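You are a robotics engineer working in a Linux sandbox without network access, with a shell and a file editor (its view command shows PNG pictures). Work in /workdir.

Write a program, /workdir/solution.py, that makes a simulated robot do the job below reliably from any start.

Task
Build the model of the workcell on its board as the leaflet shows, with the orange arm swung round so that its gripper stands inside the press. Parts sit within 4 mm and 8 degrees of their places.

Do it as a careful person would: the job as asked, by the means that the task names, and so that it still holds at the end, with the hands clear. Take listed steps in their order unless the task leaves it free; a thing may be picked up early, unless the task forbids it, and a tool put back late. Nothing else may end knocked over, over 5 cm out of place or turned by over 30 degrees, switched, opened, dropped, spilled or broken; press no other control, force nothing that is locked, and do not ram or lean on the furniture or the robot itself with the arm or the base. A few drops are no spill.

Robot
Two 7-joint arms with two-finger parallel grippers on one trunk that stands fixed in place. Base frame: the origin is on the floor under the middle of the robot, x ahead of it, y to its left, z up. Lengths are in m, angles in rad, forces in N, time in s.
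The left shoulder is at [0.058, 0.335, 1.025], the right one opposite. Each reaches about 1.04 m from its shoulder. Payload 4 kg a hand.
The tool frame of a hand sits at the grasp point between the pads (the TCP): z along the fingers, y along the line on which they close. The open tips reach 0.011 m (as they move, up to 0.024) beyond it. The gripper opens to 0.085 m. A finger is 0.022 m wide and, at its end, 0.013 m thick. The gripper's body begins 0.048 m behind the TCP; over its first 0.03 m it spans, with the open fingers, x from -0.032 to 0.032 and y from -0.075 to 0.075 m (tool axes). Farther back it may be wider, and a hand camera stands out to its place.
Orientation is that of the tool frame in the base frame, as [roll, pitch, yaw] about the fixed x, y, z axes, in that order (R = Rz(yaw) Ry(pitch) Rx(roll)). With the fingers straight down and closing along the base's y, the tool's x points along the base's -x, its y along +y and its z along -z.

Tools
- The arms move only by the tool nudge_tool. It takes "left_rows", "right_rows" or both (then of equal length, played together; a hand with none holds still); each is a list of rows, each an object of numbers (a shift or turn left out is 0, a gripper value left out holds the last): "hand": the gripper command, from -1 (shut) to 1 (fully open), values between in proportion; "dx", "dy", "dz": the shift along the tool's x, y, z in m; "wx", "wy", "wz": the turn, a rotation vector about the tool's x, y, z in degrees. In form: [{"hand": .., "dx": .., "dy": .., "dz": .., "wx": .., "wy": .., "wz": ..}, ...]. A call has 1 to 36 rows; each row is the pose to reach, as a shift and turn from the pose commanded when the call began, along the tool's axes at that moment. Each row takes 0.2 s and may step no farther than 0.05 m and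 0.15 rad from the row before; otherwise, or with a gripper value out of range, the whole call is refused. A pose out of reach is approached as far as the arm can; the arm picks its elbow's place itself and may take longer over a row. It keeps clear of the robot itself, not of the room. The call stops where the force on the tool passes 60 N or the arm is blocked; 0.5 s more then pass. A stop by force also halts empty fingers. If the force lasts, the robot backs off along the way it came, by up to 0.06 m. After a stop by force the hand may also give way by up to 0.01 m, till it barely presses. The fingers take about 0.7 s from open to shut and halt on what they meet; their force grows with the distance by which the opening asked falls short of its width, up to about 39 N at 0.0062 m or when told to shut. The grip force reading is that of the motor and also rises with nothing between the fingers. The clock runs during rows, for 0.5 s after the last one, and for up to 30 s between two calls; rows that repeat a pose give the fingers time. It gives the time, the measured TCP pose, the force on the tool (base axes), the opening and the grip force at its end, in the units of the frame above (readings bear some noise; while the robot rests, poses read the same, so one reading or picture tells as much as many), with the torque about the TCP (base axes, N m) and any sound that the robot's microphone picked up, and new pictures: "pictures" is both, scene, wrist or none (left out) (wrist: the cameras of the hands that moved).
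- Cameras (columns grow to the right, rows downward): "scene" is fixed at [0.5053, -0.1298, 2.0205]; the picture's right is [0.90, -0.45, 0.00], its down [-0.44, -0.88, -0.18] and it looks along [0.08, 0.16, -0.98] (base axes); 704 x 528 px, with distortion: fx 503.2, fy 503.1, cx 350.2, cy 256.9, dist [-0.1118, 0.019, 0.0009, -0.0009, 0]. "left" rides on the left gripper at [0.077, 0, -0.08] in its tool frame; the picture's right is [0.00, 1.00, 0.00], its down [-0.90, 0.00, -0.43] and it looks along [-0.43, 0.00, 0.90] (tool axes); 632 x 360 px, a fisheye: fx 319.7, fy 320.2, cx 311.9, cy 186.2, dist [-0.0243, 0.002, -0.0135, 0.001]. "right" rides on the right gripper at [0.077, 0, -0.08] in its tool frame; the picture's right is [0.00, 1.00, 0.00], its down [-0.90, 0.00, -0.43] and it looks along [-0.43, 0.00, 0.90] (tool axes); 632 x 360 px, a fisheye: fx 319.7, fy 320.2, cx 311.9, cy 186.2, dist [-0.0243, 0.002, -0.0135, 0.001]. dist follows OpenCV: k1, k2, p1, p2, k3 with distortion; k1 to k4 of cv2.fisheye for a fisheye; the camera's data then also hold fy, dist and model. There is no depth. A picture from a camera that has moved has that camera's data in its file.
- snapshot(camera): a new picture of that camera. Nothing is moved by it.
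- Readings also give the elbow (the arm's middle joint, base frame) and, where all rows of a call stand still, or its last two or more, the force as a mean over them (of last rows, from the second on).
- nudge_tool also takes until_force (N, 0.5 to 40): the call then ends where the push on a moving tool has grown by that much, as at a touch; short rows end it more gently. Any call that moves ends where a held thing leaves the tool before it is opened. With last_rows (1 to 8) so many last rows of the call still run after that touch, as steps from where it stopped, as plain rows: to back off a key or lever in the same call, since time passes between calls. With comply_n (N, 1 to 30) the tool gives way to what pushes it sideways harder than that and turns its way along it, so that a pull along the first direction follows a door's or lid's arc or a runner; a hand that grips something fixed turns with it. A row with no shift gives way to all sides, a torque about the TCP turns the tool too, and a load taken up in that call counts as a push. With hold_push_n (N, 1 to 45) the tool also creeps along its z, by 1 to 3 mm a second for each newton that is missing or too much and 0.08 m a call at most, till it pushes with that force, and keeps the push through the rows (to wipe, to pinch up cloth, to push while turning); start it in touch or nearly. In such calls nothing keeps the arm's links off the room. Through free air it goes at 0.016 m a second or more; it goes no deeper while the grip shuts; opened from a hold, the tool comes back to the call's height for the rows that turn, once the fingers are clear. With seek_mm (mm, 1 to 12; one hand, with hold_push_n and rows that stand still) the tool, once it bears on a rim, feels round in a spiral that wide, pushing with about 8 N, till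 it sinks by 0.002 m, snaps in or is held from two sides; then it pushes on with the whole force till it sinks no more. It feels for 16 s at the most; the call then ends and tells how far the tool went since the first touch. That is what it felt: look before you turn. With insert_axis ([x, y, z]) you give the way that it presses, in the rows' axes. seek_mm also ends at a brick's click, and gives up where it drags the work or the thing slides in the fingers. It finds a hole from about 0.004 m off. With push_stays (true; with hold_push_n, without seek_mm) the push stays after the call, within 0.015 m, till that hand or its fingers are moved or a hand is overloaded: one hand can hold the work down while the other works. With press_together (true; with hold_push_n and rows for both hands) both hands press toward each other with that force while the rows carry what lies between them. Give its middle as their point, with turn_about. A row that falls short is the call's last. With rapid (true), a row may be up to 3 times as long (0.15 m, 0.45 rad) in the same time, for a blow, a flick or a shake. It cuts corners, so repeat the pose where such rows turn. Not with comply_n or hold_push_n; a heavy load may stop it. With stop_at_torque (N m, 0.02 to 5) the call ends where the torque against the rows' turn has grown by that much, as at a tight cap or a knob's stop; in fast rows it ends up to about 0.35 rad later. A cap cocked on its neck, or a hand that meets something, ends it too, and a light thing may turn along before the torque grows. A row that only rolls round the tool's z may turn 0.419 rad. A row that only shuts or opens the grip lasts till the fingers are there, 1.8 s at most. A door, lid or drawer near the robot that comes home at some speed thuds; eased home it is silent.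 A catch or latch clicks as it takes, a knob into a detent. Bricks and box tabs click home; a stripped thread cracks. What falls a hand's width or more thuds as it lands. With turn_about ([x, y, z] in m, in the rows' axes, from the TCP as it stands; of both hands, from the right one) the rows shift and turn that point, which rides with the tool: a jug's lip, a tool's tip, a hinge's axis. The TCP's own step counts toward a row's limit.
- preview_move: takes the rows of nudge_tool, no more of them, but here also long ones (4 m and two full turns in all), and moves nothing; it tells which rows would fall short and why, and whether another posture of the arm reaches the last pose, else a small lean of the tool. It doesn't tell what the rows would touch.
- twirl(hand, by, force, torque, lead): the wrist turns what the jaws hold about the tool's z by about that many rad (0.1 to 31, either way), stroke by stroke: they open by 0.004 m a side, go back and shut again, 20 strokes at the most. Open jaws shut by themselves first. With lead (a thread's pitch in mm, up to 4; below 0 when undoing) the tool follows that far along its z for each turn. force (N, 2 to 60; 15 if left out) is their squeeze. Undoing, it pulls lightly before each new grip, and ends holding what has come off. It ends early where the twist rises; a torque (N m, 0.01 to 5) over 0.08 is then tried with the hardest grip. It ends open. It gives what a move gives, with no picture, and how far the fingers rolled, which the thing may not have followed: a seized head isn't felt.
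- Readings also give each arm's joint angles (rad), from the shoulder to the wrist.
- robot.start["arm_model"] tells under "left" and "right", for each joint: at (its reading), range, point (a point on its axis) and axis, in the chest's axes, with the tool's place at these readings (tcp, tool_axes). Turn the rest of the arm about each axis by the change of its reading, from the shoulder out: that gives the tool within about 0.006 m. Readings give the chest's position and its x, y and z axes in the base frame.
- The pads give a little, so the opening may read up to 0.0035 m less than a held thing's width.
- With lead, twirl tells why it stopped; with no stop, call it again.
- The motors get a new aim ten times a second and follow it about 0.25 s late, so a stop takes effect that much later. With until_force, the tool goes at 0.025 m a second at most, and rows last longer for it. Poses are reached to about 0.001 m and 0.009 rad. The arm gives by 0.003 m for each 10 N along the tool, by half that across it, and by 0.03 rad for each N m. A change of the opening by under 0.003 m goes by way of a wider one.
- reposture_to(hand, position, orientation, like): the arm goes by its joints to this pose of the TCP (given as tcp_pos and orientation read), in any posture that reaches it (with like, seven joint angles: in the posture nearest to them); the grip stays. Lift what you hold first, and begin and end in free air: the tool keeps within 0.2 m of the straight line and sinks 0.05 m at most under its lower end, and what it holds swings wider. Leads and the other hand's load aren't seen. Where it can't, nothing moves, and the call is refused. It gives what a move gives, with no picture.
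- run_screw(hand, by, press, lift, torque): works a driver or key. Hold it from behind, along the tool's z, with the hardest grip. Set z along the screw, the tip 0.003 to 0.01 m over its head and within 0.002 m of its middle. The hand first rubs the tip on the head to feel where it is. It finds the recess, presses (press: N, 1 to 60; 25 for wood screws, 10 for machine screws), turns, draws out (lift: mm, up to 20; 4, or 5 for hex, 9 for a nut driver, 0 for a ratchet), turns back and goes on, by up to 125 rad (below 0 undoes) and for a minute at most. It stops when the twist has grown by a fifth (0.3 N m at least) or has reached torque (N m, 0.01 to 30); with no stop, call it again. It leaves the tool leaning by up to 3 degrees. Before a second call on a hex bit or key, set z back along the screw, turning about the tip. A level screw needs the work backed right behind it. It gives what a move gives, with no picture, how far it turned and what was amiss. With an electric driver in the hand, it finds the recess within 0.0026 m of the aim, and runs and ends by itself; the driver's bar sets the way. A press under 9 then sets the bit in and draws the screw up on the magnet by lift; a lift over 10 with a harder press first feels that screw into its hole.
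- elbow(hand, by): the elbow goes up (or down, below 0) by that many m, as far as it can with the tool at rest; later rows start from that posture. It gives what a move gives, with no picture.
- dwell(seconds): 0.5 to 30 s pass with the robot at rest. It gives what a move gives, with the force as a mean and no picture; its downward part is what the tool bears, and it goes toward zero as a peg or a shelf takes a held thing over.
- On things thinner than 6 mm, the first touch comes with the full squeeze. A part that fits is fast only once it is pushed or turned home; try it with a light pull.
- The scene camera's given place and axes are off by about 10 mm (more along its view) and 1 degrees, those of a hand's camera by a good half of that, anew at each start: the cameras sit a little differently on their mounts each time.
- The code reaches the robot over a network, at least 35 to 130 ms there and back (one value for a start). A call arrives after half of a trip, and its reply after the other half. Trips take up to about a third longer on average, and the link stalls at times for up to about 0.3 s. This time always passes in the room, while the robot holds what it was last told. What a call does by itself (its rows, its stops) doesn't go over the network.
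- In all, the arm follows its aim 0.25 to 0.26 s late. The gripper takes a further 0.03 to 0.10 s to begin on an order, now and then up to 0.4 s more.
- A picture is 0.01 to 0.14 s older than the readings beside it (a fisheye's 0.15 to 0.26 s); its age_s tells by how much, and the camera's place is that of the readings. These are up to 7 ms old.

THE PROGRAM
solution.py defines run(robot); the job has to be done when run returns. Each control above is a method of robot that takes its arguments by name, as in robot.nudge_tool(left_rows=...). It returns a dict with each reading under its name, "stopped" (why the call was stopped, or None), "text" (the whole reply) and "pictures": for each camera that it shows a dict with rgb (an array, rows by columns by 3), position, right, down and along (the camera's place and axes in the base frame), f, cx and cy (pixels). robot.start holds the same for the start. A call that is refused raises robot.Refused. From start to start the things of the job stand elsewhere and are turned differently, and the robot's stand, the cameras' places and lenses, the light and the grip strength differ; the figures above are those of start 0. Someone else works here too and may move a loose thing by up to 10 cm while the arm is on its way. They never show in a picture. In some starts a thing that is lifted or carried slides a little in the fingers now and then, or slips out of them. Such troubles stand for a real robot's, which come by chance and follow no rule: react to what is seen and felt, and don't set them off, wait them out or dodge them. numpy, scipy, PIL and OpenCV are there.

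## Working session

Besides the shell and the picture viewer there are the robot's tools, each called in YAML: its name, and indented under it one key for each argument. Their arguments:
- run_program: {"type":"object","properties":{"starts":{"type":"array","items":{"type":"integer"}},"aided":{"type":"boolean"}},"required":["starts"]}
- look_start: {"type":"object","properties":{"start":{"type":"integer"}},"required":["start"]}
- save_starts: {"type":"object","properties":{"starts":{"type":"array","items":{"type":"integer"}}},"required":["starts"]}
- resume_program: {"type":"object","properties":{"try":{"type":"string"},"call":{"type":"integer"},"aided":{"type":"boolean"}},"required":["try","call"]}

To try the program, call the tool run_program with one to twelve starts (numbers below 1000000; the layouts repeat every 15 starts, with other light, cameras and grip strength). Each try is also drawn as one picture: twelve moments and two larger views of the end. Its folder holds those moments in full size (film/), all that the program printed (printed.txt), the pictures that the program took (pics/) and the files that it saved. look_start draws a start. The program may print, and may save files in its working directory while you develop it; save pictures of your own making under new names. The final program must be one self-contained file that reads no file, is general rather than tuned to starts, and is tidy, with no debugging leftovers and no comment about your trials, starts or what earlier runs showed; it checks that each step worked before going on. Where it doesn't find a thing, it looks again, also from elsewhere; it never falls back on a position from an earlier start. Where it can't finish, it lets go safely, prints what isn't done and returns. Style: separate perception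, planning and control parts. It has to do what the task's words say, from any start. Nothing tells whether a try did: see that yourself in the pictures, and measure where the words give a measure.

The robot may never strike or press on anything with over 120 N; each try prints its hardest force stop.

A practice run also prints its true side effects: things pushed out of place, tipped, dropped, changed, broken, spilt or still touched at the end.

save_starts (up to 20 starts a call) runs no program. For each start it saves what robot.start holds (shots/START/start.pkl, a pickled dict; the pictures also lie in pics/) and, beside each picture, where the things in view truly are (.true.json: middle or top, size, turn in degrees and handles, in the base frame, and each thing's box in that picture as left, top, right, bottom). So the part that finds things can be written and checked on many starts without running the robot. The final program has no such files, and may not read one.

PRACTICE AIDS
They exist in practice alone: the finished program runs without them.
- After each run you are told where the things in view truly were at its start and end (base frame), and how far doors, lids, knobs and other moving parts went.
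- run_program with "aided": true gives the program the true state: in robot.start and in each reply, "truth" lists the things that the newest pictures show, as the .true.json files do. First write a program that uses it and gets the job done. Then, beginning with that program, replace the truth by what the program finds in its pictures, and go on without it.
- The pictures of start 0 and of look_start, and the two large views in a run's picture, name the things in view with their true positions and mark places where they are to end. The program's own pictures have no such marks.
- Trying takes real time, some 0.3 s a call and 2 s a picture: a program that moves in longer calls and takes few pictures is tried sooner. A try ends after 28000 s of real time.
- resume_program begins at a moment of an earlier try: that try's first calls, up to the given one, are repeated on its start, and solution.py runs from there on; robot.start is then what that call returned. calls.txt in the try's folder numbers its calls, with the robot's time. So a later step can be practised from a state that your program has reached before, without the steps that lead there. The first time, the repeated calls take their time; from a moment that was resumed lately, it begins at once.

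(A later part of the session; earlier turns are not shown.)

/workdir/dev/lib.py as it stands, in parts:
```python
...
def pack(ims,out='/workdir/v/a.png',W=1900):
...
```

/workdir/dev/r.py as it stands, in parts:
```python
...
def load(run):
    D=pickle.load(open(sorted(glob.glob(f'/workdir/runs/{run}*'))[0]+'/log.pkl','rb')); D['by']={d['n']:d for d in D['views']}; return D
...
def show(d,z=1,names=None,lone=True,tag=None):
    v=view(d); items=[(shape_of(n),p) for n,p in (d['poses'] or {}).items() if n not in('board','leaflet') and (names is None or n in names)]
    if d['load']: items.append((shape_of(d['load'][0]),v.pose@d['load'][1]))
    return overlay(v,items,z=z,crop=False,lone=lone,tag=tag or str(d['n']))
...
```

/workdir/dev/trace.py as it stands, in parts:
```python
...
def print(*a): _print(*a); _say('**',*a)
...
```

```bash
cd /workdir && cat dev/trace.py dev/subset.py dev/x1.py dev/r.py dev/ed.py
```

```text
import pickle as _pk, time as _tm, traceback as _tb
np.set_printoptions(suppress=True,precision=2,linewidth=220)
_T={'t':0,'n':0,'pic':0,'views':[],'j':[]}; _log=open('trace.txt','w'); _print=print
def _say(*a): _print(f"[{_T['n']:3d} {_T['t']:5.1f}]",*a,file=_log,flush=True)
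def print(*a): _print(*a); _say('**',*a)
def _wrap(cls,name,after):
    old=getattr(cls,name)
    def new(self,*a,**k):
        r=old(self,*a,**k); after(self,r,*a,**k); return r
    setattr(cls,name,new)
class _Rob:
    def __init__(s,r): s.r=r; s.start=r.start; s.Refused=r.Refused
    def __getattr__(s,n):
        def f(**k):
            r=getattr(s.r,n)(**k); _T['n']+=1; _T['t']=r.get('t',_T['t']); _T['truth']=r.get('truth') or _T.get('truth')
            side='left' if 'left_rows' in k else 'right'
            extra=[l for l in r['text'].split('\n') if l and not l.startswith(('left_','right_','chest','t:','truth')) and not l.startswith('done') and 'joints allow' not in l]
            if n=='nudge_tool' and (r['stopped'] or 'hold_push_n' in k or 'until_force' in k or any(w in ' '.join(extra) for w in ('reach','short','sound','click','thud'))):
                _say('  call',{a:b for a,b in k.items() if 'rows' not in a and 'axis' not in a},np.array(r[side+'_tcp_pos'])*1e3,'F',r[side+'_force'],'M',r[side+'_torque'],'gap',r[side+'_finger_gap'],' | '.join(extra).replace('the force on the tool changed by as much as was asked; the commanded pose now lies on the row\'s line, as far along as the tool got','touch').replace('; the commanded pose is now the measured one','')[:250])
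            if n=='reposture_to': print('reposture',k['hand'])
            if n=='nudge_tool': _T['j'].append((_T['n'],side,*r[side+'_joint angles'],*r[side+'_tcp_pos'],*r[side+'_orientation']))
            return r
        return f
import weakref as _wr
def _keep(v):
    box=[v.pose]; _boxes[v]=box; return box
_boxes=_wr.WeakKeyDictionary()
def _setattr(s,k,v):
    object.__setattr__(s,k,v)
    if k=='pose' and s in _boxes: _boxes[s][0]=v
View.__setattr__=_setattr
def _d(a,b): s=step_between(a,b); return np.r_[s[:3]*1e3,np.degrees(s[3:])]
def _look(s,v): _T['views'].append(dict(n=_T['n'],side=s.side,rgb=v.rgb,f=v.focal,c=v.centre,bend=v.bend,tool=v.tool,gap=v.gap,view=_keep(v),truth=_T.get('truth'),poses=dict(_B.scene.poses) if _B.scene else None,load=(_B.load.name,_B.load.place) if _B.load else None))
_wrap(Arm,'look',_look)
_fp=fit_pose
def fit_pose(views,shape,pose,*a,**k):
    f=_fp(views,shape,pose,*a,**k); import sys; who=sys._getframe(1).f_code.co_name; who2=sys._getframe(2).f_code.co_name
    if (who=='check' and len(a[-1])==4) or (who=='follow_from_aside' and len(a[-1])==3) or who=='unsettled' or (who=='refit' and who2!='gone'): _say('  fit',who,who2,[n for n in SHAPES if SHAPES[n] is shape][0],f'{f.support:.2f}/{f.count}',_d(pose,f.pose))
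    return f
_wrap(Load,'__init__',lambda s,r,name,view,exp,o:_say('load',name,f'{s.support:.2f} gap {view.gap*1e3:.1f}',_d(exp,s.seen_from(view.pose)),'in tool',(inverse(view.tool)@s.seen_from(view.pose))[:3,3]*1e3))
_N={'model press':'press','model press crown':'crown','model cabinet':'cabinet','model vat':'vat','model conveyor':'conveyor','model fence':'fence','model pedestal':'pedestal','orange model arm':'arm','orange model forearm':'forearm','model gripper':'gripper'}
def _err(name,P):
    m=apply(P,shape_of(name).middle); c=[t for t in _T.get('truth') or () if _N.get(t['name'])==kind_of(name)]
    if not c: return ''
    t=min(c,key=lambda t:np.linalg.norm(m-t['centre'])); return f"ERR {(m-t['centre'])*1e3} tilt {tilt_of(P):.1f}/{t['tilt']}"
_wrap(Builder,'_measure',lambda s,r,arm,t,w:_say(' measure',_d(r[1],r[0]),_err(t.name,r[0])))
_fo=Load.follow
def _follow(s,v):
    a=s.seen_from(v.pose); r=_fo(s,v); d=_d(a,s.seen_from(v.pose))
    if not r or np.abs(d).max()>1e-6: print(s.name,'SLID' if r else 'no marks',d)
    return r
Load.follow=_follow
_ck=Scene.check
def _check(s,n,views,*a):
    r=_ck(s,n,views,*a); _say('check',n,r,len(views),*((_d(s.nearest_goal(n,s.poses[n]),s.poses[n]),_err(n,s.poses[n])) if n in s.poses else ())); return r
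Scene.check=_check
_wrap(Builder,'_line_up',lambda s,r,*a,**k:_say(' seated tool',r[:3,3]*1e3))
_wrap(Builder,'survey',lambda s,r:_say('survey',{n:(p[:3,3]*1e3).round(1).tolist()+[round(float(yaw_of(p)),1)] for n,p in s.scene.poses.items()}))
_wrap(Scene,'find',lambda s,r,n,rel,fallen=False:fallen and _say('find',n,r,*((s.poses[n][:3,3]*1e3,s.poses[n][:3,2],yaw_of(s.poses[n]),_err(n,s.poses[n])) if r else ())))
def _plan(s,t):
    if t is None: return _say('plan none')
    P=s.scene.poses[s.name]; a=t.aligned(P)@t.grip.pose; b=t.goal@t.grip.pose; d=lambda T:np.linalg.norm(T[:3,3]-HAND*T[:3,2]-SHOULDERS[t.side])*1e3
    _say('PLAN',s.name,t.side,f"c{t.cost:.1f} w{t.grip.width*1e3:.0f} s{t.grip.spot*1e3} tw{t.twist} lean{np.degrees(np.arccos(min(1,-a[2,2])))*np.sign(a[2,0]):.0f} h{heading_and_swing(a)[0]:.0f}>{heading_and_swing(b)[0]:.0f} r{d(a):.0f}>{d(b):.0f} final {t.final}")
_wrap(Planner,'transfer',_plan)
def _home(s,r,name,pose,*a):
    try: F,G=_tp('forearm'),_tp('gripper'); _say(' is_home',r,'true rel',(inverse(F@frame((-.093,0,.0042)))@G)[:3,3]*1e3,round(tilt_of(F)))
    except Exception: _say(' is_home',r)
_wrap(Scene,'is_home',_home)
def _tp(name):
    t=[t for t in _T['truth'] if _N.get(t['name'])==name][0]
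    return frame(t['centre'],t['yaw'],spin([0,-np.radians(t['tilt']),0]))@frame(-SHAPES[name].middle)
_st=Scene.steady
def _steady(s,v,*a):
    b=s.board_seen; p=v.pose; _st(s,v,*a)
    if v.pose is p: _say('  not steadied')
    if s.board_seen is not b: _say('** board moved',_d(b,s.board_seen))
Scene.steady=_steady
_bi=Builder.__init__
def _init(s,r):
    global _B; _B=s; _bi(s,r)
Builder.__init__=_init
_run=run
def run(robot):
    try: _run(_Rob(robot))
    except Exception: print(_tb.format_exc()[-900:])
    finally:
        for d in _T['views']: d['pose']=d.pop('view')[0]
        _pk.dump(dict(views=_T['views'],joints=_T['j'],mounts={k:a.mount for k,a in _B.arms.items()}),open('log.pkl','wb')); _print('cpu',round(_tm.process_time()),'MB',__import__('resource').getrusage(0).ru_maxrss//1024)

_und=Builder.undone
Builder.undone=lambda s:[n for n in _und(s) if n in ('press','pedestal','arm','forearm','gripper')]

_ins=Builder._insert
def _insert(s,arm,transfer,witness):
    if transfer.name!='gripper': return _ins(s,arm,transfer,witness)
    depth=0.0126; o=s.scene.outward(); rob=arm.robot
    for by,bx in ((0,0),(1.5,0),(-1,0),(-3.5,0),(0,1),(0,-3.5),(0,0)):
        seated=s._line_up(arm,transfer,witness,depth+3*MM)
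        seated=shifted(seated,(-by*o+bx*np.cross(UP,o))*MM); _say('VARIANT',by,bx)
        s._slip_on(arm,seated,depth,witness)
        arm.move([shifted(arm.tool,UP*(seated[2,3]+depth+8*MM-arm.tool[2,3]))],0.004)
    return _ins(s,arm,transfer,witness)
Builder._insert=_insert
from lib import *
def load(run):
    D=pickle.load(open(sorted(glob.glob(f'/workdir/runs/{run}*'))[0]+'/log.pkl','rb')); D['by']={d['n']:d for d in D['views']}; return D
def view(d): return View(dict(rgb=d['rgb'],f=d['f'][0],fy=d['f'][1],cx=d['c'][0],cy=d['c'][1],dist=d['bend']),d['tool'],d['gap'],d['pose'])
def show(d,z=1,names=None,lone=True,tag=None):
    v=view(d); items=[(shape_of(n),p) for n,p in (d['poses'] or {}).items() if n not in('board','leaflet') and (names is None or n in names)]
    if d['load']: items.append((shape_of(d['load'][0]),v.pose@d['load'][1]))
    return overlay(v,items,z=z,crop=False,lone=lone,tag=tag or str(d['n']))
def truth(d,word): return [(t['name'],t['centre'],t['size'],t['yaw'],t['tilt']) for t in d['truth'] or () if word in t['name']]
if __name__=='__main__':
    D=load(sys.argv[1]); pack([show(D['by'][int(n)],z=float(sys.argv[2])) for n in sys.argv[3:]],W=1910)
def sub(p,a,b,n=1):
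    p='/workdir/'+p; s=open(p).read(); assert s.count(a)>=1,(p,a); open(p,'w').write(s.replace(a,b,n))
def between(p,a,b,new):
    p='/workdir/'+p; s=open(p).read(); i=s.index(a); j=s.index(b,i) if b else len(s); open(p,'w').write(s[:i]+new+s[j:])
```

```bash
cd /workdir && sed -n 18,66p src/30_plan.py; cat dev/lib.py; cat dev/b1.py; ls runs | tail -30
```

```text
    spots: list
    bite: float
    cost: float = 0.0


PINCHES = {
    "conveyor": [Pinch(0, 41.6, [(0, 0, 44)], 14), Pinch(0, 41.6, [(0, -25, 44), (0, 25, 44)], 14, 1.5)],
    "vat": [Pinch(0, 49.8, [(0, 0, 72)], 14), Pinch(1, 59.6, [(0, 0, 72)], 14, 0.3),
            Pinch(0, 49.8, [(0, 0, 55)], 14, 1), Pinch(1, 59.6, [(0, 0, 55)], 14, 1.3)],
    "press": [Pinch(0, 43.2, [(0, 0, 63.5)], 5.5), Pinch(0, 48, [(0, -31, 100), (0, 31, 100)], 14, 1.5),
              Pinch(0, 49.6, [(0, -18, 42), (0, 18, 42), (0, 0, 42)], 12, 1), Pinch(1, 71.7, [(0, 0, 42)], 12, 2)],
    "fence": [Pinch(1, 4, [(x, 0, z) for x in {-aside, aside}], 12, (aside / 40) ** 2 + (88 - z) / 50)
              for aside in (0, 15, 30) for z in (88, 78)],
    "pedestal": [Pinch(axis, 43.8, [(0, 0, 16.5)], 5.5) for axis in (0, 1)],
    "arm": [Pinch(1, 17.5, [(-11, 0, 50)], 5.5)] + [Pinch(axis, 37.8, [(0, 0, 15)], 6, 2) for axis in (0, 1)],
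    "forearm": [Pinch(1, 19.3, [(0, 0, 9)], 6), Pinch(1, 14.3, [(-28, 0, 8)], 5, 1.5)],
    "gripper": [Pinch(1, 17.5, [(0, 0, 8)], 5), Pinch(1, 35.3, [(-55, 0, 6)], 3, 2.5)],
    "crown": [Pinch(0, 53.8, [(0, 0, 11)], 7), Pinch(0, 53.8, [(0, -20, 11), (0, 20, 11)], 7, 2)],
    "cabinet": [Pinch(0, 23.6, [(0, 0, 26)], 11), Pinch(1, 51.5, [(0, 0, 26)], 11, 0.5)]}


@dataclass
class Grip:
    """A way to hold a part: the tool's pose in the part's frame."""
    pose: np.ndarray
    spot: np.ndarray
    width: float
    cost: float


@dataclass
class Transfer:
    """One carry. The hand comes at a twist to the part, which the closing pads then take out."""
    name: str
    side: str
    grip: Grip
    twist: float
    opening: float
    goal: np.ndarray
    final: bool
    cost: float

    def aligned(self, pose):
        """The part's pose once the pads have closed on it."""
        return turned(pose, self.twist, apply(pose, self.grip.spot))


@functools.cache
def grips(kind):
import glob,json,pickle,sys,time
from PIL import Image,ImageDraw
for _f in sorted(glob.glob('/workdir/src/*.py')): exec(compile(open(_f).read(),_f,'exec'))
np.set_printoptions(suppress=True,precision=2,linewidth=200)
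_NOM=frame([0.077,0,-0.08],rotation=np.array([[0,1,0],[-0.903,0,-0.4296],[-0.4296,0,0.903]]).T)
X0=dict(left=[-0.3,0,-9.2,-19.5,-0.5,-1.8],right=[5.8,1.2,3.2,-0.7,2.8,-1.3])
def mkview(p,side,gap=0.085):
    R=Rotation.from_matrix(np.array([p['right'],p['down'],p['along']]).T).as_matrix(); T=frame(p['position'],rotation=R); x=np.array(X0[side])*1e-3
    return View(p,T@inverse(_NOM),gap,T@frame(x[:3],rotation=spin(x[3:])))
def pic(n,side,run='005_start2'):
    f=f'/workdir/runs/{run}/pics/{n:03d}_{side}'; p=json.load(open(f+'.json')); p['rgb']=np.array(Image.open(f+'.png').convert('RGB')); return mkview(p,side)
NAMES={'model press':'press','model press crown':'crown','model cabinet':'cabinet','model vat':'vat','model conveyor':'conveyor','model fence':'fence','model pedestal':'pedestal','orange model arm':'arm','orange model forearm':'forearm','model gripper':'gripper','layout board':'board','model leaflet':'leaflet'}
def truepose(t):
    n=NAMES[t['name']]; T=frame(t['centre'],t['yaw']); return n,T@frame(-SHAPES[n].middle)
def overlay(view,items,z=3,pad=12,crop=True,lone=False,tag='',gain=1.0,maxw=None):
    os=[edges_of(view,s,T,[o for o in items if o[1] is not T],lone) for s,T in items]
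    px=np.vstack([o.pixels for o in os]) if crop else np.zeros((0,2))
    if len(px): lo=np.maximum(px.min(0)-pad,0).astype(int); hi=np.minimum(px.max(0)+pad,[632,360]).astype(int)
    else: lo=np.array([0,0]); hi=np.array([632,360])
    if maxw: z=maxw/max(hi-lo)
    im=cv2.resize(view.rgb[lo[1]:hi[1],lo[0]:hi[0]],None,fx=z,fy=z,interpolation=cv2.INTER_CUBIC); im=(255*(im/255.)**(1/gain)).astype(np.uint8)
    for o in os:
        off,w=o.match(2)
        for p,a,b in zip((o.pixels-lo+.5)*z-.5,off,w):
            cv2.circle(im,tuple((p*16).astype(int)),14,(0,255,0) if abs(a)<.8 and b>.1 else (255,0,255),-1,cv2.LINE_AA,4)
    cv2.putText(im,tag,(3,12),0,0.45,(255,255,0),1,cv2.LINE_AA); return im
def pack(ims,out='/workdir/v/a.png',W=1900):
    x=y=h=0; pl=[]
    for im in ims:
        if x+im.shape[1]>W: x=0;y+=h+4;h=0
        pl.append((x,y,im)); x+=im.shape[1]+4; h=max(h,im.shape[0])
    C=np.zeros((y+h,max(x+im.shape[1] for x,y,im in pl),3),np.uint8)
    for x,y,im in pl: C[y:y+im.shape[0],x:x+im.shape[1]]=im
    Image.fromarray(C).save(out)
from r import *
def scene_of(d):
    s=Scene(d['poses']['board']); s.poses=dict(d['poses']); return s
def steadied(run):
    D=load(run); M=D['mounts']
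    for d in D['views']:
        if not d['poses']: continue
        v=view(d); raw=d['tool']@M[d['side']]
        if np.abs(raw-d['pose']).max()<1e-9 and not d['load']: continue
        v.pose=raw; s=scene_of(d); ld=[]
        if d['load'] and d['gap']<0.07: ld=[(shape_of(d['load'][0]),raw@d['load'][1])]
        yield d,v,s,ld
B=SHAPES['board']
def A(v,b,o): return fit_pose([v],B,b,slack(1.5,.2),o,(6,4,2,2))
def C(v,b,o):
    f=fit_pose([v],B,b,slack([4,4,1],[.1,.1,1]),o,(14,9,6))
    return fit_pose([v],B,f.pose,slack(1.5,.2),o,(4,2,2))
def S(v,b,o,R=0.03):
    st=stencils('board')[0]; rel=Relief([v],b[:2,3]-R,b[:2,3]+R,st.radius,3*MM)
    _,p=next(rel.search(st,[b[2,3]],yaw_of(b)+np.arange(-3,4)))
    return C(v,p,o)
if __name__=='__main__':
  for run in sys.argv[1:]:
    out=[]; T=np.zeros(3)
    for d,v,s,ld in steadied(run):
        b=s.poses['board']; o=s.things()+ld; r=[]
        for k,F in enumerate((A,C,S)):
            t=time.time(); f=F(v,b,o); T[k]+=time.time()-t; r.append(f)
        if min(f.support for f in r)<0.8: out.append(f"{d['n']}/{r[0].count}:"+','.join(f"{f.support:.2f}({np.linalg.norm(step_between(b,f.pose)[:2])*1e3:.0f})" for f in r))
    print(run,T,' '.join(out))
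010_start8
010_start9
011_start0
011_start3
011_start5
012_start11
012_start12
012_start14
012_start19
012_start2
012_start9
013_start19
013_start2
013_start26
013_start31
013_start9
014_start9
015_start9
016_start19
017_start19
018_start19
018_start2
018_start33
018_start35
019_start2
019_start35
020_start2
020_start36
020_start37
020_start38
```

```bash
cd /workdir && for r in runs/020_*; do echo == $r; grep -E "VARIANT|is_home|\*\*|check gripper" $r/trace.txt | cut -c1-150; done; ls runs/020_start37; ls runs/020_start37/film
```

```text
== runs/020_start2
[155 250.7] VARIANT 0 0
[161 260.7]  is_home True true rel [-0.36 -1.   -0.09] 4
[171 271.8] VARIANT 1.5 0
[177 281.4]  is_home True true rel [-0.11  0.    0.56] 3
[192 298.4] VARIANT -1 0
[197 307.2]  is_home True true rel [-0.65 -0.06  6.5 ] 12
[207 318.9] VARIANT -3.5 0
[213 328.8]  is_home True true rel [ 4.1  -0.27 11.58] 17
[223 340.3] VARIANT 0 1
[229 350.4]  is_home False true rel [ 1.73  0.84 14.31] 18
[239 362.1] VARIANT 0 -3.5
[245 371.7]  is_home True true rel [ 1.78 -3.16 15.27] 19
[255 382.9] VARIANT 0 0
[261 392.2]  is_home True true rel [ 2.24  0.84 16.17] 19
[276 412.6]  is_home False true rel [ 0.97  0.87 15.55] 19
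[292 433.2]  is_home True true rel [ 1.88 -0.16 15.23] 19
[299 440.6]   fit check _check gripper 0.35/709 [-0.26 -0.33  0.79  1.1  -0.03 -1.41]
[299 440.6] check gripper False 2 [-0.19 -1.82  0.91 -4.58 15.24 -1.77] ERR [-0.79 -0.34  7.07] tilt 16.0/0
[299 440.6] ** gripper: it does not show in its place
[313 467.2]   fit check _check gripper 0.58/1364 [-1.3  -1.63 -2.13 -2.43 -0.2  -2.88]
[313 467.2] check gripper True 4 [-1.3  -1.63 -2.13 -4.43 -0.16 -2.9 ] ERR [-2.19 -0.15  4.38] tilt 6.5/0
[327 496.8] ** The model is built.
== runs/020_start36
[158 255.0] VARIANT 0 0
[164 264.9]  is_home True true rel [-0.23 -1.    0.5 ] 4
[174 276.6] VARIANT 1.5 0
[180 286.1]  is_home True true rel [-1.17 -0.05 -0.39] 3
[190 297.4] VARIANT -1 0
[195 306.1]  is_home False true rel [ 0.52  0.47 11.09] 10
[205 317.4] VARIANT -3.5 0
[210 326.0]  is_home False true rel [ 8.88 -0.6  12.46] 11
[220 337.1] VARIANT 0 1
[226 347.6]  is_home True true rel [-0.13 -0.07  1.1 ] 4
[236 359.2] VARIANT 0 -3.5
[241 368.1]  is_home False true rel [ 8.71 -5.4  11.47] 11
[251 379.0] VARIANT 0 0
[257 388.7]  is_home True true rel [-0.06  0.    0.16] 3
[273 410.8]  is_home True true rel [-0.05  0.54  2.09] 4
[279 417.4]   fit check _check gripper 0.83/700 [-0.12  0.36 -1.17 -0.88  0.28  0.7 ]
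[279 417.4] check gripper True 2 [-0.12  0.36 -1.17 -2.88  0.26  0.66] ERR [ 0.98 -0.41 -1.73] tilt 6.0/5
[294 449.1] ** The model is built.
== runs/020_start37
[ 71 138.1] ** pedestal: not where it was: pedestal
[ 91 168.9] ** pedestal SLID [-0.04 -0.34 -5.08 -0.38 -0.05  0.  ]
[146 247.2] ** forearm: it does not show in its place
[182 309.0] VARIANT 0 0
[188 318.9]  is_home True true rel [-0.24 -0.06  0.5 ] 4
[198 331.7] VARIANT 1.5 0
[204 341.7]  is_home True true rel [-1.23 -1.    0.57] 4
[214 353.2] VARIANT -1 0
[220 362.9]  is_home True true rel [30.1   5.36 63.48] 56
[230 374.9] VARIANT -3.5 0
[236 386.0]  is_home False true rel [31.22  5.22 61.83] 56
[246 397.7] VARIANT 0 1
[251 407.1]  is_home True true rel [29.31  6.36 62.87] 56
[261 418.1] VARIANT 0 -3.5
[267 429.5]  is_home False true rel [28.87  2.51 65.31] 56
[277 441.0] VARIANT 0 0
[283 451.2]  is_home True true rel [30.6   4.36 63.82] 56
[298 472.6]  is_home True true rel [30.12  6.43 64.53] 56
[305 480.7]   fit check _check gripper 0.53/716 [-1.42 -0.89 -1.61  1.11 -0.1  -2.49]
[305 480.7] check gripper False 2 [ 2.61 -0.79 -7.28  2.44  0.95 -0.42] ERR [-0.35  0.09 -0.67] tilt 1.1/0
[305 480.7] ** gripper: it does not show in its place
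[319 507.1]   fit check _check gripper 0.81/1326 [ 2.22 -1.35 -1.91  0.77 -0.   -0.4 ]
[319 507.1] check gripper False 4 [ 2.3  -0.93 -6.31  2.46  0.42 -0.21] ERR [-0.84 -0.06  0.31] tilt 0.8/0
[340 549.3] ** gripper: the arm fell short
[367 586.9] VARIANT 0 0
[372 595.6]  is_home False true rel [28.38  3.77 62.46] 56
[382 604.8] VARIANT 1.5 0
[388 613.5]  is_home False true rel [27.88  5.43 63.19] 56
[398 622.5] VARIANT -1 0
[404 631.1]  is_home False true rel [28.46  5.76 62.35] 56
[414 640.1] VARIANT -3.5 0
[420 649.3]  is_home False true rel [29.53  4.63 60.75] 56
[430 659.0] VARIANT 0 1
[436 668.1]  is_home False true rel [27.34  5.9  64.  ] 56
[446 677.5] VARIANT 0 -3.5
[452 687.1]  is_home False true rel [27.7   0.84 63.46] 56
[462 696.2] VARIANT 0 0
[467 704.6]  is_home False true rel [27.86  4.84 63.23] 56
[483 724.2]  is_home False true rel [27.86  4.84 63.23] 56
[499 742.4]  is_home False true rel [27.3   4.9  64.06] 56
[515 761.1]  is_home False true rel [27.88  5.43 63.19] 56
[530 778.8]  is_home False true rel [27.83  4.24 63.28] 56
[546 797.8]  is_home False true rel [27.87  5.04 63.22] 56
[562 817.3]  is_home False true rel [28.35  3.57 62.51] 56
[570 833.6] ** gripper: it does not go in
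[581 850.2] ** gripper: stopped in row 3 (left hand): the held thing left the tool; the commanded pose is now the measured one
[601 885.8] ** forearm: it is out of place
[619 922.0] ** forearm: not where it was: forearm
[676 1007.7] ** forearm: the forearm was not found
[694 1046.6] ** forearm: it does not show where it was
[753 1136.5] ** forearm: the forearm was not found
[769 1176.8] ** forearm: not where it was: forearm
[826 1265.5] ** forearm: the forearm was not found
[883 1353.2] ** forearm: the forearm was not found
[883 1353.2] ** Stopped: the forearm could not be fitted
[885 1364.9] ** Not fitted: forearm, gripper
== runs/020_start38
[125 205.9] ** forearm: stopped in row 13 (right hand): the held thing left the tool; the commanded pose is now the measured one
[171 279.4] ** forearm SLID [ 0.02  0.58 -0.68  1.15  0.02  0.05]
[203 326.4] VARIANT 0 0
[209 336.1]  is_home True true rel [-0.46  0.   -0.55] 5
[219 346.9] VARIANT 1.5 0
[225 356.4]  is_home True true rel [-0.44  0.6   1.39] 6
[235 368.0] VARIANT -1 0
[240 376.7]  is_home True true rel [-0.46  0.   -0.55] 5
[250 387.5] VARIANT -3.5 0
[255 396.3]  is_home False true rel [ 7.66 -0.4  11.49] 12
[270 412.5] VARIANT 0 1
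[276 422.7]  is_home True true rel [-0.34  0.6   2.39] 6
[286 434.1] VARIANT 0 -3.5
[292 443.8]  is_home False true rel [-0.9  -7.9  12.96] 20
[302 455.3] VARIANT 0 0
[307 464.1]  is_home False true rel [-0.14 -4.3  15.83] 21
[323 484.4]  is_home False true rel [ 0.43 -4.27 14.54] 21
[338 504.0]  is_home False true rel [26.7  -4.29 64.95] 56
[354 525.4]  is_home False true rel [28.06 -3.68 65.8 ] 56
[370 546.8]  is_home False true rel [27.22 -3.29 65.25] 56
[386 568.6]  is_home False true rel [27.23 -4.08 65.24] 56
[402 589.5]  is_home True true rel [28.08 -4.89 65.77] 56
[408 595.7]   fit check _check gripper 0.64/692 [-1.11  0.05 -1.88 -0.41 -0.21 -1.18]
[408 595.7] check gripper False 2 [-0.19  0.33 -7.42  2.07 -2.25 -0.7 ] ERR [ 0.31 -0.24 -1.28] tilt 3.3/0
[408 595.7] ** gripper: it does not show in its place
[422 623.0]   fit check _check gripper 0.78/1394 [-0.86 -0.2  -1.5   0.54 -0.04 -0.59]
[422 623.0] check gripper False 4 [-0.44  0.25 -6.25  2.43 -2.29 -0.39] ERR [-0.13 -0.34  0.11] tilt 3.2/0
[443 660.5] ** gripper: the arm fell short
[469 691.9] VARIANT 0 0
[474 699.8]  is_home False true rel [28.56 -0.42 63.97] 56
[484 707.9] VARIANT 1.5 0
[490 717.2]  is_home False true rel [26.08 -1.53 65.87] 56
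[500 725.3] VARIANT -1 0
[506 733.5]  is_home False true rel [28.58 -1.42 63.95] 56
[516 741.9] VARIANT -3.5 0
[522 750.2]  is_home False true rel [29.99 -1.28 60.07] 56
[532 758.7] VARIANT 0 1
[537 766.0]  is_home False true rel [27.71  0.58 63.44] 56
[547 774.1] VARIANT 0 -3.5
[553 782.4]  is_home False true rel [28.1  -5.45 64.66] 56
[563 790.5] VARIANT 0 0
[569 798.5]  is_home False true rel [28.6  -2.42 63.92] 56
[589 818.5]  is_home False true rel [28.58 -1.42 63.95] 56
[604 833.2]  is_home False true rel [28.   -0.46 64.8 ] 56
[620 849.3]  is_home False true rel [28.6  -1.82 63.92] 56
[636 865.7]  is_home False true rel [28.   -1.06 64.81] 56
[651 881.8]  is_home False true rel [27.78 -2.22 63.35] 56
[667 898.9]  is_home False true rel [28.26 -1.63 63.71] 56
[675 914.6] ** gripper: it does not go in
[679 921.8] ** gripper: it does not show where it was
[687 933.7] ** gripper: no way to grip it was found
[693 962.0] ** gripper: no way to grip it was found
[720 1021.5] VARIANT 0 0
[726 1030.9]  is_home False true rel [28.38 -5.61 63.53] 56
[736 1041.4] VARIANT 1.5 0
[742 1050.7]  is_home False true rel [27.84 -6.65 64.33] 56
[752 1061.0] VARIANT -1 0
[758 1071.8]  is_home False true rel [28.96 -6.58 62.67] 56
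[768 1082.0] VARIANT -3.5 0
[774 1091.8]  is_home False true rel [30.64 -6.47 60.18] 56
[784 1102.5] VARIANT 0 1
[790 1111.8]  is_home False true rel [27.84 -5.62 63.25] 56
[800 1122.9] VARIANT 0 -3.5
[806 1132.7]  is_home False true rel [ 28.48 -10.61  63.38] 56
[816 1143.1] VARIANT 0 0
[822 1152.4]  is_home False true rel [28.38 -5.61 63.53] 56
[833 1167.7]  is_home False true rel [28.38 -5.61 63.53] 56
[849 1187.2]  is_home False true rel [28.38 -5.61 63.53] 56
[865 1207.3]  is_home False true rel [27.84 -6.02 63.25] 56
[881 1228.2]  is_home False true rel [28.4  -6.21 63.51] 56
[896 1249.3]  is_home False true rel [27.84 -6.42 63.26] 56
[912 1270.7]  is_home False true rel [27.85 -5.82 63.25] 56
[920 1286.9] ** gripper: it does not go in
[925 1296.4] ** gripper: it does not show where it was
[925 1296.4] ** Stopped: the gripper could not be fitted
[927 1301.4] ** Not fitted: gripper
calls.txt
film
film.png
log.pkl
pics
printed.txt
solution.py
trace.txt
00_0s.png
01_35s.png
02_100s.png
03_167s.png
04_233s.png
05_339s.png
06_475s.png
07_653s.png
08_849s.png
09_1047s.png
10_1229s.png
11_1365s.png
```

```bash
cd /workdir/dev && cat > t1.py <<'E'
from r import *
D=load('020_start36'); print([ (d['n'],d['side']) for d in D['views'] if 140<d['n']<215])
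ns=[n for n in D['by'] if 156<=n<=164 or 192<=n<=195 or 207<=n<=210][-8:]
pack([show(D['by'][n],z=1.5,names=['forearm']) for n in ns],W=1910)
E
python t1.py
```

```text
[(141, 'right'), (145, 'right'), (151, 'right'), (153, 'left'), (156, 'right'), (158, 'left'), (162, 'right'), (164, 'left'), (167, 'right'), (169, 'left'), (172, 'right'), (174, 'left'), (178, 'right'), (180, 'left'), (183, 'right'), (185, 'left'), (188, 'right'), (190, 'left'), (193, 'right'), (195, 'left'), (198, 'right'), (200, 'left'), (203, 'right'), (205, 'left'), (208, 'right'), (210, 'left'), (213, 'right')]
```

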